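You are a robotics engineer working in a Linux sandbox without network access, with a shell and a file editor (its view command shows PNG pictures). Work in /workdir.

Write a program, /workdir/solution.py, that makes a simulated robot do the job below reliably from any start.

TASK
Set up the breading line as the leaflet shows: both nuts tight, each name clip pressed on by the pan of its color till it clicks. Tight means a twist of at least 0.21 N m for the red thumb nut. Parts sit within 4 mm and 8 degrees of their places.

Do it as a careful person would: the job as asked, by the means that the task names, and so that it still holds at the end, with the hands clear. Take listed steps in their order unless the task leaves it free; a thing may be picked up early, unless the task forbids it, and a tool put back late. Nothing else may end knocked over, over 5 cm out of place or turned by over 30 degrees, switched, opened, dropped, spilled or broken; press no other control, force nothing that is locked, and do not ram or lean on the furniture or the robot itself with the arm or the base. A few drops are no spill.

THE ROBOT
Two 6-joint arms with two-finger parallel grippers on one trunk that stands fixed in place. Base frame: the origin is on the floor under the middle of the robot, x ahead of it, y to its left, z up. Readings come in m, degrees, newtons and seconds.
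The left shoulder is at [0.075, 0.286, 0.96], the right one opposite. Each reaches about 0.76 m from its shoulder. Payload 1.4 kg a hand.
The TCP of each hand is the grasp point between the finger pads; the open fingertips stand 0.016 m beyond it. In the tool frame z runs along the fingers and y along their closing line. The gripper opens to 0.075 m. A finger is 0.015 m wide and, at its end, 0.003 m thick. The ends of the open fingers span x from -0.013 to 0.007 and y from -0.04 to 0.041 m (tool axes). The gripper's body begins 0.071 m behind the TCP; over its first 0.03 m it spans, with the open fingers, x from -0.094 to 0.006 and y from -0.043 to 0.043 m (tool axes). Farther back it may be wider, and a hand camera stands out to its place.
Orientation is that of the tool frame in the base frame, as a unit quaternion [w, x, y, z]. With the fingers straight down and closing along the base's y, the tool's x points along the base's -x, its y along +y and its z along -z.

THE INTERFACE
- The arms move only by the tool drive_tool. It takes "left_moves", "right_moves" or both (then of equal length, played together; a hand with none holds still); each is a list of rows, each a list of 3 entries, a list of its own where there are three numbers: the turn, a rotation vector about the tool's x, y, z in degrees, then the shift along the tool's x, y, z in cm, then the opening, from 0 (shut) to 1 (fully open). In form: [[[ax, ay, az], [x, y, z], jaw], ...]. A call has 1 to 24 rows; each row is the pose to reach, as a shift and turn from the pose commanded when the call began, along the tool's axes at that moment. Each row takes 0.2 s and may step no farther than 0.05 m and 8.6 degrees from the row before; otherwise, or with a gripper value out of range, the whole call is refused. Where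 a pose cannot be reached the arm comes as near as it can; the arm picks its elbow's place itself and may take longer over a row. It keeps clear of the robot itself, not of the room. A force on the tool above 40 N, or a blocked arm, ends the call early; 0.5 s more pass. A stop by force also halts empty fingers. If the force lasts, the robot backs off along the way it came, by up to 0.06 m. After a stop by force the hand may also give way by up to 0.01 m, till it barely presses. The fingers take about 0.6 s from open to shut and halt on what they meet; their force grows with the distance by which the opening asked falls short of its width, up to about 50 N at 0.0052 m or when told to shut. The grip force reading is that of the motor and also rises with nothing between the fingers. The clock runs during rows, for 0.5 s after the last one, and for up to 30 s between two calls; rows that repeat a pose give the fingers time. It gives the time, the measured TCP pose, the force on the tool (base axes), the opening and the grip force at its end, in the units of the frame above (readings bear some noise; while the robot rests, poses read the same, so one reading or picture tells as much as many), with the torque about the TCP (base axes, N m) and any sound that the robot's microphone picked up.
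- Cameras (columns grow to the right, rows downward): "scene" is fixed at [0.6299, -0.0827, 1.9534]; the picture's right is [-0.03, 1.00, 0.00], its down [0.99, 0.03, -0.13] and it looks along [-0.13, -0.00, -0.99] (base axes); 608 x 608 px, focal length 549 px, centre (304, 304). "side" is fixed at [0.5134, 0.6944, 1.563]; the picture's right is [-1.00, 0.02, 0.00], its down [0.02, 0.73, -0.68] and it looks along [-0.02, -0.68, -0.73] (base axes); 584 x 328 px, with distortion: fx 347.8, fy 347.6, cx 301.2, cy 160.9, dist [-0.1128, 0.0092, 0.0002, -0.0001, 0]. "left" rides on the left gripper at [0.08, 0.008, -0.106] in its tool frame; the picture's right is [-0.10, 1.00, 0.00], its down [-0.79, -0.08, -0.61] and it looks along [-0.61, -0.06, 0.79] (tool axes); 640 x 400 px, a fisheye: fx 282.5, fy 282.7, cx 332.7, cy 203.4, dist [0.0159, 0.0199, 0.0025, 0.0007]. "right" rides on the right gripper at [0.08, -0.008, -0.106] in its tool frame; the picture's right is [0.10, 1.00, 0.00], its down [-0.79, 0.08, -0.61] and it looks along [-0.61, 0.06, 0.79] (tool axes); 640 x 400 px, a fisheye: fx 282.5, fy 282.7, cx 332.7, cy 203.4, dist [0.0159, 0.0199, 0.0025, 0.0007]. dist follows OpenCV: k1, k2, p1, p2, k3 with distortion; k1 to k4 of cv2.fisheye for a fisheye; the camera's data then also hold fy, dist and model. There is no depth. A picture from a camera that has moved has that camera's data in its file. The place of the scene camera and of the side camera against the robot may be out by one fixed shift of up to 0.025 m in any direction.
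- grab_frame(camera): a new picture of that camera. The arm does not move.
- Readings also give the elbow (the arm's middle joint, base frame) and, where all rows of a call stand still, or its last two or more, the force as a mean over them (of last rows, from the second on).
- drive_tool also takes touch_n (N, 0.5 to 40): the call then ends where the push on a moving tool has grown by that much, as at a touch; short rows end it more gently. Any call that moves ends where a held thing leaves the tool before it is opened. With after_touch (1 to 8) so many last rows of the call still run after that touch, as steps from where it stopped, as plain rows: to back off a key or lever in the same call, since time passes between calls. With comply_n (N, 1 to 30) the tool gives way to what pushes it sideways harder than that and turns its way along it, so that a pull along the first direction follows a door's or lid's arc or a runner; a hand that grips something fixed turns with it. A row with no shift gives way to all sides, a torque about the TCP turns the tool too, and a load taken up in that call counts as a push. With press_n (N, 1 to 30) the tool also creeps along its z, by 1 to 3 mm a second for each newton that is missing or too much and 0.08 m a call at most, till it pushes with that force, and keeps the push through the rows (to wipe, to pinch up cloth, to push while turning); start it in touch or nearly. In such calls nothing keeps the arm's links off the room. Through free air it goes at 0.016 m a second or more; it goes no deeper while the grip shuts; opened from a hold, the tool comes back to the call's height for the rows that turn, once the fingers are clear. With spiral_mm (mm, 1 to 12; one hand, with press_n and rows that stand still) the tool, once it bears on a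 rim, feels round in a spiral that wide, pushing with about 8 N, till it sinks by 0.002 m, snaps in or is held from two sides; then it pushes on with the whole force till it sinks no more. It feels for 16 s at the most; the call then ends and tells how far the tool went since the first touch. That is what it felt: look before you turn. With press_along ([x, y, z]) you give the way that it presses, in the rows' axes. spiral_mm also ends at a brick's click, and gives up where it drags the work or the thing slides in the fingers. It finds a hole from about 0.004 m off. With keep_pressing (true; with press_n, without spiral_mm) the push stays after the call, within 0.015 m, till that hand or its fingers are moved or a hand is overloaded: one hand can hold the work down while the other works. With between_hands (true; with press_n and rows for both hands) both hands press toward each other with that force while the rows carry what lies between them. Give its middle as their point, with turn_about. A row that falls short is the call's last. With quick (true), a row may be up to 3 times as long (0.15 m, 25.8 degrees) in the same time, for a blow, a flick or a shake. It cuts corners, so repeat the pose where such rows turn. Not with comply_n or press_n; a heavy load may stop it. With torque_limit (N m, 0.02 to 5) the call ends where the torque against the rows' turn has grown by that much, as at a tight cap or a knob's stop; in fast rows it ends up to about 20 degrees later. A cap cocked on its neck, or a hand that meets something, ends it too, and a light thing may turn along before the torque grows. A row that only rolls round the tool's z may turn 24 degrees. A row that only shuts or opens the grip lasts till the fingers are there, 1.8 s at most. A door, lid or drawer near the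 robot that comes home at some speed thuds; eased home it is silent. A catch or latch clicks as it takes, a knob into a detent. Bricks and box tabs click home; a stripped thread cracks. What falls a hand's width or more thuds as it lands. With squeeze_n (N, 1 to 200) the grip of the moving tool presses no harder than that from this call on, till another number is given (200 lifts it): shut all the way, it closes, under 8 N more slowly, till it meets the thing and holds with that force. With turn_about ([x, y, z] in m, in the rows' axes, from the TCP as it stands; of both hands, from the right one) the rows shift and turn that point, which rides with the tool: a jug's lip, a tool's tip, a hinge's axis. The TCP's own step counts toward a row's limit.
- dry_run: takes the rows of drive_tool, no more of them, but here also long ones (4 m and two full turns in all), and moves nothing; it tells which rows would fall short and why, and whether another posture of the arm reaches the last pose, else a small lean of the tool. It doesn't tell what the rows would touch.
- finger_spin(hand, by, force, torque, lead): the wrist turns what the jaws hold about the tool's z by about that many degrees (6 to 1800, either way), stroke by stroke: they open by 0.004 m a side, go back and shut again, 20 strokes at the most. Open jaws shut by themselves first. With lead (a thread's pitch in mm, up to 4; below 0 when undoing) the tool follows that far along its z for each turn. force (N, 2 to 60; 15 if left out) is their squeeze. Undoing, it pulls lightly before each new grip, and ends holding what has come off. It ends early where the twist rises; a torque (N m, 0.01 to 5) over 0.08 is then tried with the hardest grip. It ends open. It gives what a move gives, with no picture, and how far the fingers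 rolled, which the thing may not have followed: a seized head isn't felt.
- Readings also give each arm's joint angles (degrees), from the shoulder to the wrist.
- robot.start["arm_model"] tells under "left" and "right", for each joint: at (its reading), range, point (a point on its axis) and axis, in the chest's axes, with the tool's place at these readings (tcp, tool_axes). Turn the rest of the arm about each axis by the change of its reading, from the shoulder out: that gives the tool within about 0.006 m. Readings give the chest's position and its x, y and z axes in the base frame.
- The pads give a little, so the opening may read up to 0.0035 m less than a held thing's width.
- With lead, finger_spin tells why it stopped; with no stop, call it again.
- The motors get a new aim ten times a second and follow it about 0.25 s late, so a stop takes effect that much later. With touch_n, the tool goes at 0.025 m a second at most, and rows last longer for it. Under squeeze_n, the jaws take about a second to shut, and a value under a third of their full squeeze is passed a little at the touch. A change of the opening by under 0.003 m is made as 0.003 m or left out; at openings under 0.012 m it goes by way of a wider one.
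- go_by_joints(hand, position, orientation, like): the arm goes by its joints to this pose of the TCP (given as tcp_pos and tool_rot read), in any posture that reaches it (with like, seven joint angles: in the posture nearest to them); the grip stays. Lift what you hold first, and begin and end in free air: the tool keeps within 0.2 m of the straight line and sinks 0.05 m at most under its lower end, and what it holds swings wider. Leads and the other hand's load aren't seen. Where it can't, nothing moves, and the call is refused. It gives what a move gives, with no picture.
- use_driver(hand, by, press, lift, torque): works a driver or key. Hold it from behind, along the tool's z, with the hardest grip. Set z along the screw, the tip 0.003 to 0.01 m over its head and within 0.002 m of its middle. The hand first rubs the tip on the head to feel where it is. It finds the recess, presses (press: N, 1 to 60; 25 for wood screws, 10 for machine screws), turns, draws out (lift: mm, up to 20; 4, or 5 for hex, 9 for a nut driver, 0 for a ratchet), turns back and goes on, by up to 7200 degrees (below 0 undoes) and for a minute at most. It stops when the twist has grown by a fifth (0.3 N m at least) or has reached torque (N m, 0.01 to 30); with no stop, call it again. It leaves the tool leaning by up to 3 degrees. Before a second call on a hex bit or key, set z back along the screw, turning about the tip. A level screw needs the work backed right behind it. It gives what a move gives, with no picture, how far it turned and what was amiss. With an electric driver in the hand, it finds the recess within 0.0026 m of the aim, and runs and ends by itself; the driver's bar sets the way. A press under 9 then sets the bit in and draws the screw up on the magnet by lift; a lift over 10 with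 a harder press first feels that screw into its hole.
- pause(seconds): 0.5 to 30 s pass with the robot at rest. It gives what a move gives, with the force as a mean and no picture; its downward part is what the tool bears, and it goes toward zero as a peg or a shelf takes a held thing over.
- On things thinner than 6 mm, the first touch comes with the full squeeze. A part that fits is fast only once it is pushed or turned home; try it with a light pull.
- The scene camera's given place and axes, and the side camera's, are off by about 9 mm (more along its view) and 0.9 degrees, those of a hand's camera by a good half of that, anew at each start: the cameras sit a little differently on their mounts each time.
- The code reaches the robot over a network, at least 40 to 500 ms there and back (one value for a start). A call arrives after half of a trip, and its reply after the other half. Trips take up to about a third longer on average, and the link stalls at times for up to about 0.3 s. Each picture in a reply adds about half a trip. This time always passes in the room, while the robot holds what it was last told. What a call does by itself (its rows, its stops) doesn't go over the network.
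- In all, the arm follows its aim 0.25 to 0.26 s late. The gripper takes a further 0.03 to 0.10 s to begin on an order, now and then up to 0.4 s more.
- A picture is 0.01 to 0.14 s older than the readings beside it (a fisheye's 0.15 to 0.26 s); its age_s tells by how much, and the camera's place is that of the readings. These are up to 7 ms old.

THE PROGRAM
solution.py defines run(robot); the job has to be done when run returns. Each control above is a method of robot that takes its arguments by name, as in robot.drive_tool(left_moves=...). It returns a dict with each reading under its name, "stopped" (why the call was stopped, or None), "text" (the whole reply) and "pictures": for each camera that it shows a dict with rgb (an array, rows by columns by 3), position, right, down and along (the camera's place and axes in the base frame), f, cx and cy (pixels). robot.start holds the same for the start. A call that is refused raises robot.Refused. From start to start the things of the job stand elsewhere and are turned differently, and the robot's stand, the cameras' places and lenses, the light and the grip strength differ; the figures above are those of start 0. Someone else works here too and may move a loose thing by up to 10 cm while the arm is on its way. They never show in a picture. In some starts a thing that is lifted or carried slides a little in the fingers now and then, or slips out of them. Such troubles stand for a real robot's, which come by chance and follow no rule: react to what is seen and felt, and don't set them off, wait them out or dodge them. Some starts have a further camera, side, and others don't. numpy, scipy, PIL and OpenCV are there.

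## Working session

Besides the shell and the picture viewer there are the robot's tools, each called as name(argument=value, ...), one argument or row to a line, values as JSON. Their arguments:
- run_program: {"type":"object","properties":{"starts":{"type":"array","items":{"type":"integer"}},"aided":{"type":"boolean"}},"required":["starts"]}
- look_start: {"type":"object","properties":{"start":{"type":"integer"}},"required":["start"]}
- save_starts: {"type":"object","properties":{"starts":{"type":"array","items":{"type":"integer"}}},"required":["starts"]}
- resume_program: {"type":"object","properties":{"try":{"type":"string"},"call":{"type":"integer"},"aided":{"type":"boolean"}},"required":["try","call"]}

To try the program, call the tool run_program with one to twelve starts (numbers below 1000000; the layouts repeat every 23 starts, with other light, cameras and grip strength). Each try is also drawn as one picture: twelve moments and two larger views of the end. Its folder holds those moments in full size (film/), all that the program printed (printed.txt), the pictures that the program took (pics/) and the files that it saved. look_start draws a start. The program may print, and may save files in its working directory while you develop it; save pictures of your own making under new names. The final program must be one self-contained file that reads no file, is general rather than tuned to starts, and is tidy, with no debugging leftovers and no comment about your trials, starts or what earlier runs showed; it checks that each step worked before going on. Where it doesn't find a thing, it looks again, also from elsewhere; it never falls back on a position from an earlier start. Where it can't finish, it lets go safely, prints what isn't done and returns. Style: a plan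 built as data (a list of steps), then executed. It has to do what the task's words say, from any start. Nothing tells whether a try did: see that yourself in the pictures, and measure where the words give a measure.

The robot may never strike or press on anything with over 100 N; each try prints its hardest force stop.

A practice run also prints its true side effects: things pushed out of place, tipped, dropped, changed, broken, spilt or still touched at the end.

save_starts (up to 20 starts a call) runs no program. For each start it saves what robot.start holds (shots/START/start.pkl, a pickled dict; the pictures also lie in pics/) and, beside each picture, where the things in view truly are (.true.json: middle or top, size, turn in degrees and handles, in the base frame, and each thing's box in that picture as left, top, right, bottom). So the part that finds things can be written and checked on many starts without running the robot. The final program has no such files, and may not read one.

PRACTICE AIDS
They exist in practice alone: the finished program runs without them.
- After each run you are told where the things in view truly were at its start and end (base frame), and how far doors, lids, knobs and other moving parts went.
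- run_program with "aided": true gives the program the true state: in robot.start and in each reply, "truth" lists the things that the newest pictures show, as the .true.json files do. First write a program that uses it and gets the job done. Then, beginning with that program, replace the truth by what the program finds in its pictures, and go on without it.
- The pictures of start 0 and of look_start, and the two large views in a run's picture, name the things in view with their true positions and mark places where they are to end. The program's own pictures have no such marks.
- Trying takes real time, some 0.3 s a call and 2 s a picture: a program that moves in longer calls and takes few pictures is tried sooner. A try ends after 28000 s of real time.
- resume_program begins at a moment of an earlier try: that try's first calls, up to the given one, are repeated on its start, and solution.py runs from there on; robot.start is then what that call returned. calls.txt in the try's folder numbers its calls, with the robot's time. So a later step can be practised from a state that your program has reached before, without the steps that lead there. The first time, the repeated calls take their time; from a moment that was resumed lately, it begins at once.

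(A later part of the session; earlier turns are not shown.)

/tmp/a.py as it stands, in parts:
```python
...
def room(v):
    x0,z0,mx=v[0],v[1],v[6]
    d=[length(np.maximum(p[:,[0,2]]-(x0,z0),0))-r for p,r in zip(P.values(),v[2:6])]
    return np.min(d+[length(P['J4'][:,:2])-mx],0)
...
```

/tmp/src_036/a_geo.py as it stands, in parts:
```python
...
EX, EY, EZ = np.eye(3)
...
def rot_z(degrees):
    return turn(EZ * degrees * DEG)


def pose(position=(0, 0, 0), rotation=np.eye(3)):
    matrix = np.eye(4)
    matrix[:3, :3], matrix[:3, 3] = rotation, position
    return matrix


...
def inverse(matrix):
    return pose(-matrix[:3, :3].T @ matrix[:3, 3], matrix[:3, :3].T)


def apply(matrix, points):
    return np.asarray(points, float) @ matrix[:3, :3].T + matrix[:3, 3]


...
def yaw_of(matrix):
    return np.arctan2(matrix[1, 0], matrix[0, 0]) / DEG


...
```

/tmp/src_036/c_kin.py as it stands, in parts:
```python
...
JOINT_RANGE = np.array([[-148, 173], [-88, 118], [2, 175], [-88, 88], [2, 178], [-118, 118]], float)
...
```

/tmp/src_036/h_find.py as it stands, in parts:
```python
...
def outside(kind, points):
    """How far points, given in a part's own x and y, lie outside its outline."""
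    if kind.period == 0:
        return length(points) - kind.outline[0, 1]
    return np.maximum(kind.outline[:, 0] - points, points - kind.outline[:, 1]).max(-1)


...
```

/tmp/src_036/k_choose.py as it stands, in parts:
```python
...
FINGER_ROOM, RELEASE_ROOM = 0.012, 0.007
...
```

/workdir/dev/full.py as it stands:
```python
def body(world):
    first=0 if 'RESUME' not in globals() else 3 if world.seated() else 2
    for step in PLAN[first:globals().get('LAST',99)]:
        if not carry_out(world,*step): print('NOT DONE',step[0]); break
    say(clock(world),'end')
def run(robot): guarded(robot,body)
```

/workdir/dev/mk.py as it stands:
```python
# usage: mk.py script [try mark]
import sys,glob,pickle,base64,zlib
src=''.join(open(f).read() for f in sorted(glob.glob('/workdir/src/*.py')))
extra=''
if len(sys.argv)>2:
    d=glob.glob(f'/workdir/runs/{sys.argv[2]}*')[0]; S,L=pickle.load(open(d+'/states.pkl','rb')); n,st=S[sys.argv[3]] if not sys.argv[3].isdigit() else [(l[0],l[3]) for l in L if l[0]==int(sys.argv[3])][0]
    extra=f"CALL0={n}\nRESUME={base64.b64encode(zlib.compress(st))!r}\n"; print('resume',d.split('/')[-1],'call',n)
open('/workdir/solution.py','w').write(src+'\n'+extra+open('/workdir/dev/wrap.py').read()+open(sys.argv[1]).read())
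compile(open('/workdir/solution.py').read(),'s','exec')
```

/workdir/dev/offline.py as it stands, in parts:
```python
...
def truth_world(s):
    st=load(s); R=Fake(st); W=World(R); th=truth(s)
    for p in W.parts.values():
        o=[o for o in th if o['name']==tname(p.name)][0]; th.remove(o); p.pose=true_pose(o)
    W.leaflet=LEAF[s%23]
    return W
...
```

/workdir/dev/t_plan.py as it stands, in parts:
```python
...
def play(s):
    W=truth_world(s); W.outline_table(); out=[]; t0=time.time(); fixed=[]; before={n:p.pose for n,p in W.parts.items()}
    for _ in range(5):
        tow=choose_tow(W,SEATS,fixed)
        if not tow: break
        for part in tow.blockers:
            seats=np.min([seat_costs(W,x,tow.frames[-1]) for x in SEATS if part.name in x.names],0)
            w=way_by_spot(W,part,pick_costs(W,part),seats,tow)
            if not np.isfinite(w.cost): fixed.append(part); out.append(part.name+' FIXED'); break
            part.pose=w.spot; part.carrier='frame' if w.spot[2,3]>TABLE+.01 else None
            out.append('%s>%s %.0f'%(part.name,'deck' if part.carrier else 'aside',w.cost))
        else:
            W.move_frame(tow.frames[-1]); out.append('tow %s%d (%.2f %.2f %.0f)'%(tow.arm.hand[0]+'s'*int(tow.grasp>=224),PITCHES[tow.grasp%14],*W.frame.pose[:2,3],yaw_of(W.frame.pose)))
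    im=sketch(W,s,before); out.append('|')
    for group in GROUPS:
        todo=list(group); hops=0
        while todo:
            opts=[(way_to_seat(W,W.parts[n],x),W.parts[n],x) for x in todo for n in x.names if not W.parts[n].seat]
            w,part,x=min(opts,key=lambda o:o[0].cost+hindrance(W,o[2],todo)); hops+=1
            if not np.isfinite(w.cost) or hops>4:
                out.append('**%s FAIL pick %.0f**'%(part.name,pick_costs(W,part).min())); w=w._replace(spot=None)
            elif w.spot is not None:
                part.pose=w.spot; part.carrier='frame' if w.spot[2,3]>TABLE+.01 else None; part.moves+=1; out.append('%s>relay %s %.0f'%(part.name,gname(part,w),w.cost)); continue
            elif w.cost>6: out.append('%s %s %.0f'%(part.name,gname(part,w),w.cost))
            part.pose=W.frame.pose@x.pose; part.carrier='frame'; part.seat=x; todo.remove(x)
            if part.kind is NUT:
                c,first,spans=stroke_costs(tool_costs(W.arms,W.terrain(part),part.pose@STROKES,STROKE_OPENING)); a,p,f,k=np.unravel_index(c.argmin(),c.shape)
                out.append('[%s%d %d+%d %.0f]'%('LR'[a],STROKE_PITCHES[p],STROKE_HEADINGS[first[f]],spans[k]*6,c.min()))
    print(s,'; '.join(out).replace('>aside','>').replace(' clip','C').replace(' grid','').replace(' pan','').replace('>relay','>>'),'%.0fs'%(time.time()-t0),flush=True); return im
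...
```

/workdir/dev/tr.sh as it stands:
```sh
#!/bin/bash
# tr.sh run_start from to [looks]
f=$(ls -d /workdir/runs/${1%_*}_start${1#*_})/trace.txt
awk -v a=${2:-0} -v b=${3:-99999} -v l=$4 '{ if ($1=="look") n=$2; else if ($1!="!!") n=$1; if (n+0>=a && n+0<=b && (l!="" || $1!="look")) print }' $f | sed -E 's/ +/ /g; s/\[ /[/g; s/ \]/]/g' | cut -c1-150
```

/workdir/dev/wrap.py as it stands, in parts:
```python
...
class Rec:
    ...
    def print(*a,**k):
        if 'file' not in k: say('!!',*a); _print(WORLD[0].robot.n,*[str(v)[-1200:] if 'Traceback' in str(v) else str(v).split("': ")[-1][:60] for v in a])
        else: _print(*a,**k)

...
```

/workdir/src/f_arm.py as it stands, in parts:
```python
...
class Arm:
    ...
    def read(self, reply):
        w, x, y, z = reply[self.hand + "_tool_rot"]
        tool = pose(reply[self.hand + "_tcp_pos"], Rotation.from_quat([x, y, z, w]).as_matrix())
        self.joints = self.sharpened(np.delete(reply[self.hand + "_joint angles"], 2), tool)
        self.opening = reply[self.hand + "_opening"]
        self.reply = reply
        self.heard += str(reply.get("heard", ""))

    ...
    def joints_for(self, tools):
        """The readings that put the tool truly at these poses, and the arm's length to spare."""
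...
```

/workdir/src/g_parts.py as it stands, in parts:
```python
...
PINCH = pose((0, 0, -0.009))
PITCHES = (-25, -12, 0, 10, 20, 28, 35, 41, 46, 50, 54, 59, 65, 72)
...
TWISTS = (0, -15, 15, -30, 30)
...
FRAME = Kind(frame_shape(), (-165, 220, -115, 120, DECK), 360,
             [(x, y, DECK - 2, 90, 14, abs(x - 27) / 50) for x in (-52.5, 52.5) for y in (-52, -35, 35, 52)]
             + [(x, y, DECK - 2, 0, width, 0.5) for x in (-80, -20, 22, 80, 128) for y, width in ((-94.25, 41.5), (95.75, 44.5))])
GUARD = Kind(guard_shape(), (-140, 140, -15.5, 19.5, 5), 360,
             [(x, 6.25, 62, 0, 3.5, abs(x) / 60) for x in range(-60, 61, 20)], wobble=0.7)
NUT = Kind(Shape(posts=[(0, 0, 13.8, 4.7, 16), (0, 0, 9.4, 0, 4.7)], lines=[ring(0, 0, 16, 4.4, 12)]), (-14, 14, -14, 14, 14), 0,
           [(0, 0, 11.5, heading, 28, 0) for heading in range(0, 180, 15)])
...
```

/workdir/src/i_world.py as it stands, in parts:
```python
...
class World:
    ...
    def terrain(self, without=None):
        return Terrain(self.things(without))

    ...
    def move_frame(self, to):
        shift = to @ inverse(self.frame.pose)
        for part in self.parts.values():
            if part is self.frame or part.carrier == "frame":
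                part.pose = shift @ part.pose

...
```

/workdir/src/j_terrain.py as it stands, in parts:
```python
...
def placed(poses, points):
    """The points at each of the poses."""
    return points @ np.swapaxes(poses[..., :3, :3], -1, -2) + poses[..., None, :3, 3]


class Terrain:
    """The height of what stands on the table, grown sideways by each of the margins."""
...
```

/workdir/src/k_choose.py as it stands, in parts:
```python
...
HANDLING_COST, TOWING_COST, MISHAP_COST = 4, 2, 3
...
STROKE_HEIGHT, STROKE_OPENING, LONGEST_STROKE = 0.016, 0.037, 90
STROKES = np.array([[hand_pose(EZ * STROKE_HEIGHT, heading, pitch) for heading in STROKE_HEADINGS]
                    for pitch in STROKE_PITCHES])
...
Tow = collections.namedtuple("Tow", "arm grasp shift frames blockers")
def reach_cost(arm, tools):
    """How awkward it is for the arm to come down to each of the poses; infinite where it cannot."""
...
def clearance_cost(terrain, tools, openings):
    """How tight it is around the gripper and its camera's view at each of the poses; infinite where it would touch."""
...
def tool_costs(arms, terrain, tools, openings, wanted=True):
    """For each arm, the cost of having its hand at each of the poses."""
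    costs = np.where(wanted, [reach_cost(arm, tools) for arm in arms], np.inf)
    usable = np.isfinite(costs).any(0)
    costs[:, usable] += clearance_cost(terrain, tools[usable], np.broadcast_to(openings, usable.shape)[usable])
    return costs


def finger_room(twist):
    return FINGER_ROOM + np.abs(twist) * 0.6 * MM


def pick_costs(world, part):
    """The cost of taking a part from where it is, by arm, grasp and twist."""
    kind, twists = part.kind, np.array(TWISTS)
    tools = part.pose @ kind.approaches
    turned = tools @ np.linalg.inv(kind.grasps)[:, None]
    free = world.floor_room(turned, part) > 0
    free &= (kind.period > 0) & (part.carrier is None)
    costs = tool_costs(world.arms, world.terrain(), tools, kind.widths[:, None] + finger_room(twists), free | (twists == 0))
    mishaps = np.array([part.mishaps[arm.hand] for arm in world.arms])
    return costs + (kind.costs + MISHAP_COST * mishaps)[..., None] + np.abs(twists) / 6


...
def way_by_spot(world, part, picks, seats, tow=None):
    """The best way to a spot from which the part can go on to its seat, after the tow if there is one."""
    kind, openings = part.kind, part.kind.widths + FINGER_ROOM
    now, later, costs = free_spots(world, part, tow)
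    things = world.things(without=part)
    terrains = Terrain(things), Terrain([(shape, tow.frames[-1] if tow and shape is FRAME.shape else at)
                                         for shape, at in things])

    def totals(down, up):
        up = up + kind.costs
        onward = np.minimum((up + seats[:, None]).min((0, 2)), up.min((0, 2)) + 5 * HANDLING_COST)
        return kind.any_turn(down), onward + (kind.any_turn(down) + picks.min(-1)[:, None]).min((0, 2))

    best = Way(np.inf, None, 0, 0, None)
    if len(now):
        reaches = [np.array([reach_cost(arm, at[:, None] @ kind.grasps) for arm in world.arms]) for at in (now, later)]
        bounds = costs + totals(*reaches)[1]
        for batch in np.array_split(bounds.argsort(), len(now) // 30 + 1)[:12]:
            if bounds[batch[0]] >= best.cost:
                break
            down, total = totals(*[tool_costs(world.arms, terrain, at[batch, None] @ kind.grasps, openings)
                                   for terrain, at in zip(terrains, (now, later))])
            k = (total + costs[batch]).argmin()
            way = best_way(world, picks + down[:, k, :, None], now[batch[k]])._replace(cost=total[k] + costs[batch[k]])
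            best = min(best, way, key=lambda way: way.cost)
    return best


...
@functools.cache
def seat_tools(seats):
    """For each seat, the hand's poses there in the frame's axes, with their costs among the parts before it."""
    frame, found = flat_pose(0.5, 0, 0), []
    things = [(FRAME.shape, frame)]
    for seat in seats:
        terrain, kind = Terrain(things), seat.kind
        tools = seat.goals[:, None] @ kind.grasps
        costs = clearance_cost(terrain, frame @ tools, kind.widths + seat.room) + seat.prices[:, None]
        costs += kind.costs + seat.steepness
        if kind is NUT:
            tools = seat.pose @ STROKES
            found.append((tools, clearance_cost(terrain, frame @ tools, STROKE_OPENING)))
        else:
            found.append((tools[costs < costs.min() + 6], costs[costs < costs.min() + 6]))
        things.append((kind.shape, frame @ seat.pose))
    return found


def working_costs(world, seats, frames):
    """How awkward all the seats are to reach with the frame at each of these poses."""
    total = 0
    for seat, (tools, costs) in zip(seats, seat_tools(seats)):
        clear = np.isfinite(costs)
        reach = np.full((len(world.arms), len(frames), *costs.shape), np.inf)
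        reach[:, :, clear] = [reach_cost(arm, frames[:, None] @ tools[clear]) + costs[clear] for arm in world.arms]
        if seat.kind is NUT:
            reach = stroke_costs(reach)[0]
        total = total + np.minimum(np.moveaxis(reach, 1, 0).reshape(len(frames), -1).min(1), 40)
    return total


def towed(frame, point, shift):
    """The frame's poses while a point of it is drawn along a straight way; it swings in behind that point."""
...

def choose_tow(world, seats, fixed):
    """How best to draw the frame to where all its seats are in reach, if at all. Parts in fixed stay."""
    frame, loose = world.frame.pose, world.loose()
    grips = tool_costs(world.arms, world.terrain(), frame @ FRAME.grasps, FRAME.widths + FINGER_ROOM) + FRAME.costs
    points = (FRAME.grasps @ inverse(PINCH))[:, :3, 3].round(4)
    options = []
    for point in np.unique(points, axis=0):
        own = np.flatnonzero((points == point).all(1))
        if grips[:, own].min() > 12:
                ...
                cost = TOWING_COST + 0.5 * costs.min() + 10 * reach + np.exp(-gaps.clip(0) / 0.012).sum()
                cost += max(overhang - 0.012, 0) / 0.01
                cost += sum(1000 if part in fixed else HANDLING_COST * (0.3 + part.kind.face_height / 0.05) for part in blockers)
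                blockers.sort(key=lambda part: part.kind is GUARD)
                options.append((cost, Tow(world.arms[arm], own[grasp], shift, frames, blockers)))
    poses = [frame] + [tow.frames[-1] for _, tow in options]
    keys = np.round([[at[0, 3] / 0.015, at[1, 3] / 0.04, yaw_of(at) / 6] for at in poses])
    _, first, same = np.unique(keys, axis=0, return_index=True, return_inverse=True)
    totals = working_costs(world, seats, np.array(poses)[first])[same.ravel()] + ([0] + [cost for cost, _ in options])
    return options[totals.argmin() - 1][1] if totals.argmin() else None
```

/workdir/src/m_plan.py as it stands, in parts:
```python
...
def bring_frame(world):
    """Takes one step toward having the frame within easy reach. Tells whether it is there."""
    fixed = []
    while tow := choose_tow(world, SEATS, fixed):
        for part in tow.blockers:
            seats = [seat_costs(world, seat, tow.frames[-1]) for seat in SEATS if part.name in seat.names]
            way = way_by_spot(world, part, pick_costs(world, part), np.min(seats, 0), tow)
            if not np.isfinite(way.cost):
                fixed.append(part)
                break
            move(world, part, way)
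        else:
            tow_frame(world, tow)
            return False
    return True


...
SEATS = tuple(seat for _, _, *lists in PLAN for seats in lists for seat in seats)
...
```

```bash
cd /workdir; export OMP_NUM_THREADS=1 OPENBLAS_NUM_THREADS=1; python - <<'E'
def sub(f,a,b):
    s=open(f).read(); assert s.count(a)==1,(f,a); open(f,'w').write(s.replace(a,b))
sub('src/k_choose.py','''        if kind is NUT:
            tools = seat.pose @ STROKES
            found.append((tools, clearance_cost(terrain, frame @ tools, STROKE_OPENING)))
        else:
            found.append((tools[costs < costs.min() + 6], costs[costs < costs.min() + 6]))
''','''        found.append((tools[costs < costs.min() + 16], costs[costs < costs.min() + 16]))
        if kind is NUT:
            tools = seat.pose @ STROKES
            found.append((tools, clearance_cost(terrain, frame @ tools, STROKE_OPENING)))
''')
sub('src/k_choose.py','''    for seat, (tools, costs) in zip(seats, seat_tools(seats)):''','''    for tools, costs in seat_tools(seats):''')
sub('src/k_choose.py','''        if seat.kind is NUT:
            reach = stroke_costs''','''        if costs.ndim > 1:
            reach = stroke_costs''')
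sub('src/k_choose.py','totals = working_costs(world, seats,','totals = 2 * working_costs(world, seats,')
E
time python dev/t_plan.py 0 1 5 6 9 10 12 13 18 20 22 19 2>&1 | sort -n | cut -c1-420
```

```text
0 nut 1> 6; eggC> 6; crumbsC> 5; starchC> 6; guard>deck 8; tow r28 (0.43 -0.04 -92); |; [R50 -258+90 4]; nut 2>> R0 7; [L50 -6+84 4]; yellow>> L50t15 11 43s
1 nut 2> 5; eggC> 5; crumbsC> 6; starchC> 6; guard>deck 7; tow rs20 (0.43 -0.18 -90); |; [R50 102+72 5]; [L50 -6+84 4]; yellow>> L50 10; **sifting FAIL pick inf** 35s
5 nut 1> 7; nut 2> 6; eggC> 8; crumbsC> 6; starchC> 9; guard>deck 9; tow ls41 (0.46 0.09 -92); |; [R50 102+84 4]; [L50 0+78 5]; sifting>> R50t-15 20; sifting R41 9; bridge 1 R41 8 32s
6 bridge 1> 5; nut 2> 5; eggC> 7; crumbsC> 7; starchC> 8; cup> 6; guard>deck 7; tow rs35 (0.46 -0.25 93); |; [R0 -210+90 4]; [L50 -222+90 4]; white>> L10 6; yellow>> L54 13; **yellow FAIL pick 0**; draining>> R54 11; sifting>> R59t15 14; starchC>> R46t-30 12 66s
9 sifting> 9; bridge 1> 7; bridge 2> 9; nut 2> 6; eggC> 7; crumbsC> 8; starchC> 7; guard>deck 13; tow rs54 (0.51 -0.08 -98); tow ls20 (0.49 -0.09 -94); |; [R50 -258+78 5]; [L50 12+66 5]; yellow>> L59 13 35s
10 nut 1> 5; nut 2> 5; eggC> 7; crumbsC> 6; starchC> 7; guard>deck 8; tow r41 (0.45 -0.16 91); |; [R0 -204+90 5]; [L50 138+90 4]; white>> L10 6; yellow>> L50 10; **yellow FAIL pick 0**; draining>> R46 9 52s
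12 nut 1> 5; eggC> 6; crumbsC> 6; starchC> 6; guard>deck 8; tow rs35 (0.43 -0.07 -90); |; [R50 -258+84 4]; nut 2>> R0 7; [L50 -12+90 4]; yellow>> L41 8; draining>> R46 7; sifting>> R50 11 41s
13 nut 2> 5; eggC> 5; crumbsC> 6; starchC> 6; guard>deck 9; tow ls41 (0.46 0.09 -91); |; [L50 0+78 4]; [R50 -258+84 4]; yellow>> L50 8; sifting R41 10; bridge 1 R35t-15 9 44s
18 nut 2> 6; eggC> 7; crumbsC> 5; starchC> 8; guard>deck 7; tow ls-12 (0.41 0.17 -92); |; [R50 -258+90 4]; [L50 0+78 5]; yellow>> L50 8; sifting>> R41 9; bridge 1>> R28 8 48s
19 nut 1> 6; crumbsC> 7; guard>deck 8; tow ls28 (0.44 0.09 79); |; [R46 -36+90 4]; [L0 -66+90 5]; yellow>> L50 7; **starchC FAIL pick inf**; cup>> R46 7 34s
20 white FIXED; draining> 7; bridge 1> 7; eggC> 7; crumbsC> 6; starchC> 7; guard>deck 11; tow l35 (0.55 0.03 -69); nut 1> 10; nut 2> 9; eggC FIXED; tow rs0 (0.53 0.04 -74); |; [L50 -12+90 4]; nut 2 R46 12; [R50 102+30 12]; yellow>> L50 9; sifting>> R54t15 15 40s
22 nut 2> 7; eggC> 5; crumbsC> 5; starchC> 6; guard>deck 12; tow l41 (0.51 0.03 -80); tow rs20 (0.49 0.05 -88); |; [L50 0+78 5]; nut 1>> L-12 9; [R50 102+72 5]; yellow>> L59 15; sifting R35 7; draining>> R46 7 45s
real	4m28.622s
user	7m38.557s
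sys	0m48.999s
```

```bash
cd /workdir; export OMP_NUM_THREADS=1 OPENBLAS_NUM_THREADS=1; sed -i 's/hops>4/hops>7/' dev/t_plan.py; cat > /tmp/t.py <<'E'
exec(open('/workdir/dev/offline.py').read())
for s in range(23):
    W=truth_world(s)
    g=(tool_costs(W.arms, W.terrain(), W.frame.pose @ FRAME.grasps, FRAME.widths + FINGER_ROOM) + FRAME.costs).min(0).reshape(-1,28).min(1)
    print(s,W.frame.pose[:2,3].round(2),g[:4].min().round(1),g[4:8].min().round(1),np.minimum(g[8:].reshape(5,2).min(1),99).round())
W=truth_world(1); p=W.parts['sifting grid']; print(p.pose[:3,3],yaw_of(p.pose))
t=p.pose@p.kind.approaches; j,sp=W.arms[1].joints_for(t); room=np.minimum(j-JOINT_RANGE[:,0],JOINT_RANGE[:,1]-j).min(-1)
cl=clearance_cost(W.terrain(),t,p.kind.widths[:,None]+finger_room(np.array(TWISTS)))
ok=(room>3)&np.isfinite(cl); i=np.argsort(-np.where(ok,sp,-9).ravel())[:5]
for k in i: g,tw=divmod(k,5); print(g//28,PITCHES[g%14],TWISTS[tw],sp[g,tw].round(3),room[g,tw].round(),cl[g,tw])
E
python /tmp/t.py
```

```text
0 [ 0.62 -0.03] 3.0 1.1 [2. 2. 2. 2. 1.]
1 [ 0.6  -0.18] 2.4 0.8 [1. 1. 1. 1. 1.]
2 [0.66 0.04] 3.0 3.5 [ 2.  3. 99. 99.  5.]
3 [ 0.65 -0.08] 3.9 1.6 [3. 2. 2. 1. 1.]
4 [0.59 0.08] 1.9 1.2 [1. 1. 1. 2. 1.]
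5 [0.65 0.09] 2.7 2.0 [3. 3. 3. 3. 2.]
6 [ 0.66 -0.1 ] 2.7 3.2 [ 2.  2.  3.  4. 99.]
7 [0.6  0.02] 2.1 1.3 [1. 2. 2. 2. 1.]
8 [ 0.65 -0.  ] 3.6 2.0 [ 2.  2.  4. 99. 99.]
9 [0.7  0.04] 4.1 inf [99. 99. 99. 99.  9.]
10 [ 0.64 -0.13] 2.5 2.1 [2. 2. 2. 2. 4.]
11 [0.68 0.03] 3.6 2.6 [ 2.  3. 99. 99. 99.]
12 [ 0.64 -0.1 ] 2.5 1.5 [3. 2. 2. 2. 2.]
13 [0.65 0.11] 2.6 1.8 [4. 3. 3. 3. 2.]
14 [0.66 0.09] 2.4 2.8 [2. 2. 3. 5. 3.]
15 [0.72 0.06] 3.6 8.8 [99. 99. 99. 99. 99.]
16 [0.64 0.04] 2.8 2.5 [1. 2. 2. 4. 5.]
17 [0.62 0.19] 2.3 1.4 [1. 1. 1. 2. 2.]
18 [0.62 0.17] 2.3 1.4 [1. 1. 1. 2. 2.]
19 [0.58 0.09] 2.4 1.2 [2. 1. 1. 1. 1.]
20 [0.69 0.07] 3.6 inf [10. 99. 99. 99. 99.]
21 [0.57 0.2 ] 1.8 0.8 [1. 1. 1. 1. 1.]
22 [0.69 0.04] 3.3 inf [99. 99. 99.  3.  2.]
[ 0.8  -0.42  0.74] -23.0
1 59 15 -0.019 12.0 0.0
1 54 15 -0.034 12.0 0.0
1 54 30 -0.043 12.0 0.0
1 50 15 -0.047 12.0 0.0
1 50 30 -0.056 12.0 0.0
```

```bash
cd /workdir; export OMP_NUM_THREADS=1 OPENBLAS_NUM_THREADS=1; python - <<'E'
def sub(f,a,b):
    s=open(f).read(); assert s.count(a)==1,(f,a); open(f,'w').write(s.replace(a,b))
s=open('src/k_choose.py').read(); i=s.index('def choose_tow')
s=s[:i]+'''def tows_from(world, grips, point, longest, fixed):
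    """The tows that the best of some grips at one point of the frame allow, each with its cost."""
    frame, loose = world.frame.pose, world.loose()
    own = np.flatnonzero(np.isfinite(grips).any(0))
    for reach, angle in itertools.product(np.arange(0.03, longest, 0.02), range(130, 231, 10)):
        shift = rot_z(angle) @ EX * reach
        costs = grips[:, own] + [reach_cost(arm, pose(shift) @ frame @ FRAME.grasps[own]) for arm in world.arms]
        arm, grasp = np.unravel_index(costs.argmin(), costs.shape)
        frames = towed(frame, point, shift)
        overhang = world.overhang(frames[-1], world.frame)
        if costs.min() < 12 and overhang < 0.03:
            gaps = np.array([outside(FRAME, placed(np.linalg.inv(frames) @ part.pose, part.kind.footprint)[..., :2]).min()
                             for part in loose])
            blockers = [part for part, room in zip(loose, gaps) if room < 0.004 + 0.04 * reach]
            cost = TOWING_COST + 0.5 * costs.min() + 10 * reach + np.exp(-gaps.clip(0) / 0.012).sum()
            cost += max(overhang - 0.012, 0) / 0.01
            cost += sum(1000 if part in fixed else HANDLING_COST * (0.3 + part.kind.face_height / 0.05) for part in blockers)
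            yield cost, Tow(world.arms[arm], own[grasp], shift, frames, blockers)


def hemmed_in(world, frame):
    """The loose parts that would get much harder to take with the frame at this pose."""
    near = [part for part in world.loose()
            if outside(FRAME, apply(inverse(frame) @ part.pose, part.kind.footprint)[:, :2]).min() < 0.05]
    now, before = world.frame.pose, [pick_costs(world, part).min() for part in near]
    world.move_frame(frame)
    after = [pick_costs(world, part).min() for part in near]
    world.move_frame(now)
    return [part for part, old, new in zip(near, before, after) if new > old + HANDLING_COST + 2]


def choose_tow(world, seats, fixed):
    """How best to draw the frame to where all its seats are in reach, if at all. Parts in fixed stay.
    A frame that can be held in few places is first drawn only a little nearer."""
    grips = tool_costs(world.arms, world.terrain(), world.frame.pose @ FRAME.grasps, FRAME.widths + FINGER_ROOM)
    grips = np.where(grips + FRAME.costs < 12, grips + FRAME.costs, np.inf)
    points = (FRAME.grasps @ inverse(PINCH))[:, :3, 3].round(4)
    usable = np.unique(points[np.isfinite(grips).any(0)], axis=0)
    options = [option for point in usable for option in
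               tows_from(world, np.where((points == point).all(1), grips, np.inf), point, 0.26 if len(usable) > 6 else 0.1, fixed)]
    poses = [world.frame.pose] + [tow.frames[-1] for _, tow in options]
    keys = np.round([[at[0, 3] / 0.015, at[1, 3] / 0.04, yaw_of(at) / 6] for at in poses])
    _, first, same = np.unique(keys, axis=0, return_index=True, return_inverse=True)
    totals = 2 * working_costs(world, seats, np.array(poses)[first])[same.ravel()] + ([0] + [cost for cost, _ in options])
    if totals.argmin() == 0:
        return None
    tow = options[totals.argmin() - 1][1]
    tow.blockers.extend(part for part in hemmed_in(world, tow.frames[-1]) if part not in tow.blockers + fixed)
    tow.blockers.sort(key=lambda part: part.kind is GUARD)
    return tow


'''
open('src/k_choose.py','w').write(s)
E
time python dev/t_plan.py 9 11 15 19 20 22 2 10 2>&1 | sort -n | cut -c1-420
```

```text
2 bridge 2> 6; nut 2> 12; guard>deck 26; tow r41 (0.58 0.04 -90); bridge 2> 7; eggC> 7; crumbsC> 6; starchC> 7; tow ls28 (0.49 0.04 -90); |; [L50 6+72 5]; [R50 96+78 5]; yellow>> L54 10; sifting R35 6; cup>> R65 12 40s
9 guard>deck 28; tow l41 (0.62 0.04 -82); nut 1> 5; nut 2> 6; eggC> 6; crumbsC> 5; starchC> 7; tow r35 (0.48 0.05 -90); |; [L50 0+78 5]; [R50 -258+78 4]; yellow>> L59 13; sifting R41 9 46s
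10 nut 1> 5; nut 2> 5; eggC> 7; crumbsC> 6; starchC> 7; guard>deck 8; tow r41 (0.45 -0.16 91); |; [R0 -204+90 5]; [L50 138+90 4]; white>> L10 6; yellow>> L50 10; draining>> R46 9 62s
11 draining> 7; guard> 17; tow ls41 (0.60 0.01 -71); bridge 2> 5; nut 2> 5; eggC> 6; crumbsC> 6; starchC> 6; tow ls41 (0.45 -0.01 -85); |; [L50 -12+90 4]; [R50 -258+78 5]; yellow>> L50 8; sifting R35 7; bridge 1>> R50 9 54s
15 nut 1> 21; eggC> 9; tow l46 (0.65 0.04 -78); nut 2> 5; eggC> 5; crumbsC> 5; starchC> 6; guard>deck 9; tow r46 (0.45 0.00 -85); |; [L50 -12+90 4]; [R50 -264+84 4]; yellow L35t15 8; sifting>> R50t15 11 38s
19 nut 1> 6; crumbsC> 7; guard>deck 8; tow ls28 (0.44 0.09 79); |; [R46 -36+90 4]; [L0 -66+90 5]; yellow>> L50 7; **starchC FAIL pick inf**; cup>> R46 7 34s
20 guard>deck 22; tow l35 (0.61 0.07 -79); draining> 7; bridge 1> 6; nut 2> 8; eggC> 8; crumbsC> 6; starchC> 7; tow ls41 (0.50 0.03 -86); |; [L50 0+78 5]; [R50 102+66 5]; yellow>> L50 9; sifting>> R54t15 16 43s
22 crumbsC> 5; guard>deck 21; tow rs41 (0.61 0.05 -109); nut 1> 5; nut 2> 8; eggC> 5; starchC> 6; tow ls0 (0.49 0.07 -90); |; guard R35 9; [L50 6+72 5]; [R50 -258+72 5]; yellow>> L59 15; draining>> R46 8; sifting>> R35 16; sifting R41 10; bridge 2 R41 8 62s
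real	3m33.018s
user	5m37.280s
sys	0m37.576s
```

```bash
cd /workdir; export OMP_NUM_THREADS=1 OPENBLAS_NUM_THREADS=1; python - <<'E'
def sub(f,a,b):
    s=open(f).read(); assert s.count(a)==1,(f,a); open(f,'w').write(s.replace(a,b))
f='src/k_choose.py'
sub(f,'''def pick_costs(world, part):
''','''def terrain_later(world, part, frame):
    """The terrain by the time of a part's turn, with the frame at this pose and the seats before it taken."""
    earlier = itertools.takewhile(lambda seat: part.name not in seat.names, SEATS)
    things = [(seat.kind.shape, frame @ seat.pose) for seat in earlier] + [(FRAME.shape, frame)]
    return Terrain(things + [(other.shape, other.pose) for other in world.loose() if other is not part])


def pick_costs(world, part, terrain=None):
''')
sub(f,'costs = tool_costs(world.arms, world.terrain(), tools, kind.widths[:, None] + finger_room(twists), free | (twists == 0))',
'''openings = kind.widths[:, None] + finger_room(twists)
    costs = tool_costs(world.arms, terrain or world.terrain(), tools, openings, free | (twists == 0))''')
sub(f,'''    things = world.things(without=part)
    terrains = Terrain(things), Terrain([(shape, tow.frames[-1] if tow and shape is FRAME.shape else at)
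                                         for shape, at in things])
''','''    terrains = world.terrain(part), terrain_later(world, part, tow.frames[-1]) if tow else world.terrain(part)
''')
sub(f,'''    near = [part for part in world.loose()
            if outside(FRAME, apply(inverse(frame) @ part.pose, part.kind.footprint)[:, :2]).min() < 0.05]
    now, before = world.frame.pose, [pick_costs(world, part).min() for part in near]
    world.move_frame(frame)
    after = [pick_costs(world, part).min() for part in near]
    world.move_frame(now)
    return [part for part, old, new in zip(near, before, after) if new > old + HANDLING_COST + 2]
''','''    return [part for part in world.loose()
            if outside(FRAME, apply(inverse(frame) @ part.pose, part.kind.footprint)[:, :2]).min() < 0.07
            and pick_costs(world, part, terrain_later(world, part, frame)).min() > pick_costs(world, part).min() + 6]
''')
sub(f,'''def seat_tools(seats):''','''def seat_tools():''')
sub(f,'''    for seat in seats:
        terrain, kind''','''    for seat in SEATS:
        terrain, kind''')
sub(f,'def working_costs(world, seats, frames):','def working_costs(world, frames):')
sub(f,'in seat_tools(seats):','in seat_tools():')
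sub(f,'def choose_tow(world, seats, fixed):','def choose_tow(world, fixed):')
sub(f,'working_costs(world, seats, np','working_costs(world, np')
sub('src/m_plan.py','choose_tow(world, SEATS, fixed)','choose_tow(world, fixed)')
sub('dev/t_plan.py','choose_tow(W,SEATS,fixed)','choose_tow(W,fixed)')
E
(time python dev/t_plan.py 19 6 21 17 2>&1 | sort -n | cut -c1-420); timeout 250 python dev/smoke.py 14 2>&1 | tail -15 | cut -c1-300
```

```text
6 bridge 1> 5; nut 2> 5; eggC> 7; crumbsC> 7; starchC> 8; cup> 6; guard>deck 7; tow rs35 (0.46 -0.25 93); |; [R0 -210+90 4]; [L50 -222+90 4]; white>> L10 6; yellow>> L54 13; draining>> R54 11; sifting>> R59t15 14; starchC>> R46t-30 12 83s
17 nut 1> 5; nut 2> 6; eggC> 7; crumbsC> 7; starchC> 7; guard>deck 7; tow ls10 (0.39 0.16 -87); |; [L50 -6+90 4]; [R50 -258+90 4]; yellow L41 9; sifting>> R50t15 15; bridge 1>> R0 6 41s
19 nut 1> 6; crumbsC> 7; starchC> 6; guard>deck 8; tow ls28 (0.44 0.09 79); eggC> 7; tow l10 (0.40 0.10 81); |; [R46 -24+84 4]; [L0 -72+90 5]; yellow>> L46 7; cup>> R46 7 49s
21 guard>deck 7; tow ls10 (0.44 0.21 -84); |; [L50 0+78 5]; [R50 102+60 6]; sifting>> R46 7; bridge 1>> R10 6 39s
see which way the splash guard faces True 5 1 0
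   nut 1 left 5 False;   nut 2 right 5 False;   egg clip left 6 False;   crumbs clip right 6 False;   starch clip left 6 False;   guard left 8 False;tow [0.41 0.1 ] [0.41 0.1 ]
bring the frame within reach True 303 96 30
   guard left 1 True;set the splash guard on its studs True 346 110 31
   nut 1 left 0 True;   nut 2 right 1 True;set the thumb nuts on the studs True 557 184 36
the nut 1 does not get tight
the nut 2 does not get tight
tighten the thumb nuts True 2051 594 39
   white pan left 1 True;   orange pan left 1 True;   yellow pan left 4 True;hang the pans in the frame True 2178 632 44
   draining grid right 1 True;   sifting grid right 9 False;   sifting grid left 1 True;lay the grids in their pans True 2320 674 51
   bridge 2 right 0 True;   bridge 1 right 4 True;set the drip bridges over the joints True 2413 702 53
   crumbs clip right 0 True;   egg clip left 0 True;   starch clip left 1 True;press the name clips on True 2848 859 57
   cup right 0 True;stand the fork cup in its hole True 2897 872 57
check the whole line True 2904 874 57
real	2m5.620s
user	3m9.761s
sys	0m20.490s
```

```bash
cd /workdir; python dev/mk.py dev/full.py
```

```text
(no output)
```

run_program(
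  starts=[23,33,43],
  aided=true,
)

```text
start 23: the program ran to its end; ended at 4618 s after 2000 calls; force stops 0; side effects: none; picture: runs/037_start23/film.png
truly, at the start (base frame, m): breading frame middle [0.622, -0.059, 0.778], turned -85.0 degrees; white breading pan middle [0.551, 0.264, 0.765], turned -4.0 degrees; yellow breading pan middle [0.782, 0.282, 0.765], turned -137.0 degrees; orange breading pan middle [0.418, 0.253, 0.765], turned -3.0 degrees; sifting grid middle [0.714, -0.337, 0.761], turned -74.0 degrees; draining grid middle [0.561, -0.352, 0.761], turned -6.0 degrees; drip bridge middle [0.476, -0.377, 0.755], turned -169.0 degrees; drip bridge middle [0.413, -0.369, 0.755], turned 0.0 degrees; fork cup middle [0.513, -0.584, 0.782], turned -74.0 degrees; splash guard middle [0.443, -0.05, 0.777], turned -90.0 degrees; starch name clip middle [0.38, -0.099, 0.747], turned 79.0 degrees; egg name clip middle [0.383, 0.05, 0.747], turned -111.0 degrees; crumbs name clip middle [0.382, -0.211, 0.747], turned -8.0 degrees; red thumb nut middle [0.399, 0.135, 0.748], turned 85.0 degrees; red thumb nut middle [0.356, -0.321, 0.748], turned 155.0 degrees
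truly, at the end (base frame, m): breading frame middle [0.44, -0.031, 0.778], turned -89.0 degrees; white breading pan middle [0.436, 0.102, 0.776], turned -89.0 degrees; yellow breading pan middle [0.437, -0.004, 0.776], turned -89.0 degrees; orange breading pan middle [0.441, -0.108, 0.776], turned 91.0 degrees; sifting grid middle [0.44, 0.103, 0.776], turned -89.0 degrees; draining grid middle [0.439, -0.007, 0.776], turned 91.0 degrees; drip bridge middle [0.433, 0.049, 0.805], turned -89.0 degrees; drip bridge middle [0.438, -0.056, 0.805], turned 91.0 degrees; fork cup middle [0.471, -0.189, 0.788], turned -15.0 degrees; splash guard middle [0.537, 0.0, 0.835], turned -89.0 degrees; starch name clip middle [0.337, 0.1, 0.805], turned 92.0 degrees; egg name clip middle [0.34, -0.005, 0.805], turned -89.0 degrees; crumbs name clip middle [0.342, -0.11, 0.805], turned 91.0 degrees; red thumb nut middle [0.538, -0.111, 0.812], turned 42.0 degrees; red thumb nut middle [0.533, 0.109, 0.812], turned -162.0 degrees
24 the left arm was stopped: out of reach
440 the guard does not go onto its seat
679 the guard does not go onto its seat
930 the guard does not go onto its seat
1165 the nut 1 is not where it was expected
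1732 the bridge 2 is not where it was expected
1989 out of place: sifting grid, draining grid, egg clip, starch 
1991 out of place: sifting grid, draining grid, egg clip, starch 
1993 out of place: sifting grid, draining grid, egg clip, starch 
1995 out of place: sifting grid, egg clip, starch clip
1997 out of place: sifting grid, egg clip, starch clip
1999 out of place: sifting grid, egg clip, starch clip
2000 NOT DONE check the whole line

start 33: the program ran to its end; ended at 691 s after 257 calls; force stops 1, the hardest at 40 N; side effects: none; picture: runs/037_start33/film.png
truly, at the start (base frame, m): breading frame middle [0.646, -0.106, 0.778], turned 81.0 degrees; white breading pan middle [0.555, 0.244, 0.765], turned -11.0 degrees; yellow breading pan middle [0.758, 0.245, 0.765], turned 62.0 degrees; orange breading pan middle [0.411, 0.248, 0.765], turned 6.0 degrees; sifting grid middle [0.663, -0.406, 0.761], turned 120.0 degrees; draining grid middle [0.694, -0.583, 0.761], turned 79.0 degrees; drip bridge middle [0.507, -0.596, 0.755], turned 26.0 degrees; drip bridge middle [0.41, -0.403, 0.755], turned -30.0 degrees; fork cup middle [0.514, -0.388, 0.782], turned -125.0 degrees; splash guard middle [0.453, -0.116, 0.777], turned -87.0 degrees; starch name clip middle [0.374, -0.048, 0.747], turned -153.0 degrees; egg name clip middle [0.386, 0.032, 0.747], turned 30.0 degrees; crumbs name clip middle [0.382, -0.185, 0.747], turned -64.0 degrees; red thumb nut middle [0.423, 0.091, 0.748], turned -40.0 degrees; red thumb nut middle [0.392, -0.248, 0.748], turned 117.0 degrees
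truly, at the end (base frame, m): breading frame middle [0.464, -0.162, 0.778], turned 94.0 degrees; white breading pan middle [0.555, 0.244, 0.765], turned -11.0 degrees; yellow breading pan middle [0.758, 0.245, 0.765], turned 62.0 degrees; orange breading pan middle [0.411, 0.248, 0.765], turned 6.0 degrees; sifting grid middle [0.663, -0.406, 0.761], turned 120.0 degrees; draining grid middle [0.694, -0.583, 0.761], turned 79.0 degrees; drip bridge middle [0.507, -0.596, 0.755], turned 26.0 degrees; drip bridge middle [0.393, -0.486, 0.755], turned -61.0 degrees; fork cup middle [0.514, -0.388, 0.782], turned -125.0 degrees; splash guard middle [0.471, -0.329, 0.835], turned 5.0 degrees; starch name clip middle [0.538, -0.489, 0.747], turned 148.0 degrees; egg name clip middle [0.372, 0.108, 0.747], turned -122.0 degrees; crumbs name clip middle [0.372, -0.609, 0.747], turned -151.0 degrees; red thumb nut middle [0.423, 0.091, 0.748], turned -40.0 degrees; red thumb nut middle [0.378, -0.412, 0.748], turned -36.0 degrees
46 the nut 2 is not where it was expected
163 the right arm was stopped: stopped in row 9 (right hand): th
176 the guard is not where it was expected
247 the guard is not where it was expected
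252 the guard cannot be reached
253 the guard cannot be reached
254 the guard cannot be reached
255 the guard cannot be reached
256 the guard cannot be reached
257 NOT DONE set the splash guard on its studs

start 43: the program ran to its end; ended at 2895 s after 1089 calls; force stops 0; side effects: none; picture: runs/037_start43/film.png
truly, at the start (base frame, m): breading frame middle [0.696, 0.045, 0.778], turned -88.0 degrees; white breading pan middle [0.591, 0.395, 0.765], turned -1.0 degrees; yellow breading pan middle [0.779, 0.38, 0.765], turned 120.0 degrees; orange breading pan middle [0.451, 0.381, 0.765], turned 1.0 degrees; sifting grid middle [0.759, -0.269, 0.761], turned -41.0 degrees; draining grid middle [0.596, -0.25, 0.761], turned -2.0 degrees; drip bridge middle [0.498, -0.164, 0.755], turned -6.0 degrees; drip bridge middle [0.55, -0.412, 0.755], turned 29.0 degrees; fork cup middle [0.446, -0.268, 0.782], turned 97.0 degrees; splash guard middle [0.512, 0.105, 0.777], turned -87.0 degrees; starch name clip middle [0.426, 0.067, 0.747], turned -7.0 degrees; egg name clip middle [0.417, 0.14, 0.747], turned -85.0 degrees; crumbs name clip middle [0.425, -0.033, 0.747], turned -104.0 degrees; red thumb nut middle [0.432, 0.225, 0.748], turned -88.0 degrees; red thumb nut middle [0.434, -0.133, 0.748], turned 71.0 degrees
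truly, at the end (base frame, m): breading frame middle [0.523, 0.001, 0.778], turned -96.0 degrees; white breading pan middle [0.591, 0.395, 0.765], turned -1.0 degrees; yellow breading pan middle [0.779, 0.38, 0.765], turned 120.0 degrees; orange breading pan middle [0.451, 0.381, 0.765], turned 1.0 degrees; sifting grid middle [0.759, -0.269, 0.761], turned -41.0 degrees; draining grid middle [0.592, -0.312, 0.761], turned 59.0 degrees; drip bridge middle [0.448, -0.399, 0.755], turned -150.0 degrees; drip bridge middle [0.55, -0.412, 0.755], turned 29.0 degrees; fork cup middle [0.446, -0.268, 0.782], turned 97.0 degrees; splash guard middle [0.624, 0.02, 0.835], turned -96.0 degrees; starch name clip middle [0.518, -0.435, 0.747], turned -61.0 degrees; egg name clip middle [0.484, -0.345, 0.747], turned -151.0 degrees; crumbs name clip middle [0.609, -0.401, 0.747], turned 148.0 degrees; red thumb nut middle [0.633, 0.128, 0.812], turned 58.0 degrees; red thumb nut middle [0.611, -0.091, 0.812], turned -140.0 degrees
721 the nut 2 is not where it was expected
1019 the nut 2 does not get tight
1028 the nut 2 is not where it was expected
1053 the nut 2 is not where it was expected
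1059 the left arm was stopped: out of reach
1061 the left arm was stopped: out of reach
1063 the left arm was stopped: out of reach
1065 the left arm was stopped: out of reach
1067 the left arm was stopped: out of reach
1069 the left arm was stopped: out of reach
1071 the left arm was stopped: out of reach
1073 the left arm was stopped: out of reach
1075 the left arm was stopped: out of reach
1077 the left arm was stopped: out of reach
1079 the left arm was stopped: out of reach
1081 the left arm was stopped: out of reach
1083 the left arm was stopped: out of reach
1085 the left arm was stopped: out of reach
1087 the left arm was stopped: out of reach
1089 the left arm was stopped: out of reach
1089 NOT DONE tighten the thumb nuts
```

```bash
cd /workdir; dev/tr.sh 037_23 0 1000 | cut -c1-135 | grep -v "let_go [a-z]" | head -90
```

```text
!! Trouble in 'see which way the splash guard faces': the left arm was stopped: out of reach
 24 90s recover 
 30 104s recover -> 0.85 0.83 0.78 0.88 0.81 0.75 0.83 0.82 0.89 0.86 0.67 0.76 0.89 0.68
 33 121s move nut 2 right p28 h4 t0 cost 6.5 spot 0.37 -0.55 0.74
 49 176s pick -> open 26.6 off [-0.4 -0.6 -0.8 0.1 0.3 0.] 0.56/43
 54 190s close_in -> nut 2 (465.7 -298.5 z10.5 yaw-64.1 tilt0.8) 0.76/43 TRUE(464 -299 z9 yaw20 tilt0)
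 59 199s let_go -> nut 2 (467.5 -296.7 z0.6 yaw-64.5 tilt0.4) 0.69/63 TRUE(465 -297 z0 yaw20 tilt0)
 59 199s move egg clip right p20 h0 t0 cost 5.8 spot 0.46 -0.53 0.74
 71 228s pick -> open 19.2 off [-0.2 0. -1.9 0.2 -0.2 -0.3] 0.79/40
 76 241s close_in -> egg clip (456.7 -206.7 z10.4 yaw85.6 tilt0.4) 0.76/40 TRUE(454 -204 z8 yaw-95 tilt0)
 81 250s let_go -> egg clip (457.3 -204.8 z1.4 yaw85.4 tilt0.1) 0.84/67 TRUE(454 -203 z0 yaw-95 tilt0)
 81 250s move crumbs clip right p10 h0 t0 cost 5.7 spot 0.39 -0.62 0.74
 93 277s pick -> open 19.2 off [0.2 0.1 0.3 -0.4 -0.3 0.1] 0.83/43
 99 290s close_in -> crumbs clip (540.4 -283.8 z7.9 yaw-94.2 tilt0.7) 0.83/44 TRUE(538 -283 z7 yaw86 tilt1)
 104 299s let_go -> crumbs clip (538.5 -285.4 z0.9 yaw-94.2 tilt0.2) 0.84/66 TRUE(535 -285 z0 yaw86 tilt0)
 104 299s move starch clip right p10 h0 t0 cost 6.2 spot 0.39 -0.49 0.74
 116 325s pick -> open 19.2 off [0.3 0.1 0.5 0.2 -0.2 0.1] 0.87/43
 121 338s close_in -> starch clip (412.9 -275.3 z13.3 yaw55.9 tilt0.5) 0.88/44 TRUE(411 -273 z11 yaw56 tilt0)
 126 347s let_go -> starch clip (413.2 -274.6 z2.5 yaw56.3 tilt1.1) 0.83/81 TRUE(412 -273 z0 yaw56 tilt0)
 126 347s move guard left p28 h1 t0 cost 8.6 spot 0.62 0.08 0.80
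 142 389s pick -> open 3.3 off [-0.1 0.4 -0.8 -0.1 -0.5 -0.1] 0.81/171
 149 405s close_in -> guard (-143.0 0.5 z62.9 yaw89.9 tilt0.3) 0.74/171 TRUE(-145 -0 z62 yaw90 tilt0)
 154 414s let_go -> guard (-144.2 0.2 z59.9 yaw90.0 tilt0.4) 0.56/209 TRUE(-146 1 z58 yaw90 tilt0)
 154 414s tow_frame left p41 h12 from 0.628 -0.061 -86 to 0.443 -0.034 -89
 193 494s tow_frame -> 0.453 -0.032 -89.4 0.71 TRUE 0.439 -0.003 -88
 193 494s move guard left p35 h0 t0 cost 3.2 seat
 206 525s pick -> open 3.3 off [0.7 -1. 0.5 0. 2. 0.] 0.33/125
 217 552s close_in -> guard (1.1 96.5 z80.8 yaw-0.2 tilt3.1) 0.46/117 TRUE(44 95 z63 yaw-3 tilt12)
 258 619s feel_in -> False legs 20 guard (0.8 94.1 z75.8 yaw-0.1 tilt2.3) 0.45/116 TRUE(44 104 z58 yaw0 tilt10)
 280 662s close_in -> guard (-0.5 97.6 z80.0 yaw-0.0 tilt4.0) 0.49/114 TRUE(47 96 z64 yaw-2 tilt9)
 321 729s feel_in -> False legs 20 guard (3.3 92.7 z77.0 yaw0.2 tilt7.2) 0.32/122 TRUE(48 100 z58 yaw0 tilt8)
 337 760s close_in -> guard (-0.2 97.7 z77.6 yaw-0.0 tilt3.3) 0.52/116 TRUE(46 99 z64 yaw-1 tilt5)
 378 827s feel_in -> False legs 20 guard (1.5 94.1 z76.5 yaw-0.6 tilt2.9) 0.42/115 TRUE(47 103 z58 yaw-1 tilt6)
 397 864s close_in -> guard (-0.1 99.0 z80.2 yaw0.7 tilt5.0) 0.36/115 TRUE(50 97 z62 yaw-1 tilt10)
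 438 931s feel_in -> False legs 20 guard (-2.5 95.2 z78.0 yaw-0.9 tilt3.6) 0.46/114 TRUE(48 92 z58 yaw-4 tilt9)
!! Trouble in 'set the splash guard on its studs': the guard does not go onto its seat
 440 935s recover 
 448 954s close_in -> guard (-138.8 2.0 z68.8 yaw89.3 tilt1.9) 0.41/120 TRUE(-138 38 z65 yaw90 tilt5)
 453 964s let_go -> guard (-140.0 4.3 z59.5 yaw91.2 tilt0.8) 0.51/161 TRUE(-142 38 z58 yaw91 tilt0)
 459 978s recover -> 0.87 0.84 0.79 0.82 0.75 0.83 0.82 0.89 0.89 0.88 0.84 0.68 0.68
 459 978s move guard left p20 h2 t0 cost 5.6 seat
 473 1015s pick -> open 3.7 off [0.4 -0.1 -1. 0.5 -0.8 -0.1] 0.59/176
 492 1054s close_in -> guard (0.3 97.8 z79.6 yaw0.0 tilt11.1) 0.59/132 TRUE(34 90 z75 yaw0 tilt14)
 533 1119s feel_in -> False legs 20 guard (3.7 95.4 z76.0 yaw0.1 tilt12.1) 0.58/130 TRUE(36 90 z70 yaw-1 tilt14)
 540 1132s close_in -> guard (0.6 98.8 z82.1 yaw0.2 tilt11.8) 0.58/130 TRUE(33 91 z77 yaw0 tilt14)
 570 1178s feel_in -> False legs 14 guard (8.7 97.1 z76.6 yaw-0.4 tilt12.4) 0.59/133 TRUE(40 89 z71 yaw-1 tilt15)
 584 1206s close_in -> guard (0.3 97.5 z79.1 yaw-0.0 tilt11.6) 0.59/135 TRUE(31 90 z74 yaw0 tilt14)
 625 1271s feel_in -> False legs 20 guard (5.0 94.5 z76.7 yaw0.0 tilt12.2) 0.58/134 TRUE(34 90 z69 yaw-1 tilt14)
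 639 1296s close_in -> guard (-0.7 97.0 z79.8 yaw0.1 tilt11.5) 0.59/135 TRUE(29 90 z72 yaw0 tilt14)
 677 1356s feel_in -> False legs 18 guard (-7.2 102.0 z79.1 yaw0.2 tilt12.6) 0.59/135 TRUE(21 94 z74 yaw0 tilt15)
!! Trouble in 'set the splash guard on its studs': the guard does not go onto its seat
 679 1361s recover 
 683 1372s close_in -> guard (-136.9 5.2 z70.4 yaw91.2 tilt0.7) 0.54/135 TRUE(-137 33 z69 yaw91 tilt3)
 688 1381s let_go -> guard (-135.3 7.3 z61.1 yaw91.6 tilt1.0) 0.52/164 TRUE(-138 36 z56 yaw91 tilt2)
 694 1396s recover -> 0.87 0.84 0.79 0.82 0.75 0.83 0.82 0.89 0.89 0.88 0.84 0.68 0.69
 694 1396s move guard left p28 h4 t0 cost 6.9 seat
 708 1432s pick -> open 3.3 off [-6.9 0.3 -0.6 0.2 -1. -0.1] 0.60/171
 716 1452s close_in -> guard (-0.1 98.3 z79.7 yaw0.1 tilt7.8) 0.66/133 TRUE(20 93 z75 yaw0 tilt11)
 757 1520s feel_in -> False legs 20 guard (3.9 92.4 z77.4 yaw-0.1 tilt7.7) 0.65/132 TRUE(22 97 z74 yaw-1 tilt11)
 779 1562s close_in -> guard (-1.4 96.3 z78.8 yaw-0.1 tilt7.4) 0.67/133 TRUE(17 91 z73 yaw0 tilt10)
 820 1630s feel_in -> False legs 20 guard (4.9 92.6 z77.1 yaw-0.1 tilt7.4) 0.65/132 TRUE(21 91 z73 yaw-1 tilt10)
 836 1660s close_in -> guard (-1.1 98.2 z79.8 yaw-0.1 tilt7.8) 0.65/134 TRUE(16 93 z73 yaw0 tilt11)
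 877 1728s feel_in -> False legs 20 guard (3.2 93.0 z76.9 yaw-0.4 tilt7.8) 0.63/133 TRUE(19 89 z73 yaw-1 tilt10)
 887 1746s close_in -> guard (-1.4 97.8 z79.8 yaw-0.2 tilt7.4) 0.68/133 TRUE(16 93 z73 yaw0 tilt11)
 928 1814s feel_in -> False legs 20 guard (2.1 99.1 z77.5 yaw0.2 tilt8.3) 0.66/132 TRUE(18 94 z74 yaw0 tilt10)
!! Trouble in 'set the splash guard on its studs': the guard does not go onto its seat
 930 1818s recover 
 935 1830s close_in -> guard (-132.6 9.4 z70.1 yaw91.6 tilt1.6) 0.60/133 TRUE(-134 27 z64 yaw91 tilt3)
 940 1839s let_go -> guard (-131.0 13.0 z61.4 yaw92.0 tilt1.3) 0.66/152 TRUE(-134 27 z57 yaw91 tilt2)
 946 1854s recover -> 0.87 0.84 0.79 0.82 0.75 0.83 0.82 0.89 0.89 0.88 0.84 0.68 0.69
 946 1854s move guard left p35 h0 t0 cost 7.7 seat
 959 1888s pick -> open 3.3 off [-0.6 -0.9 -1.2 1.2 -0.2 -0.1] 0.62/126
 982 1938s close_in -> guard (0.6 96.6 z81.0 yaw-0.2 tilt2.8) 0.77/141 TRUE(5 96 z75 yaw0 tilt3)
```

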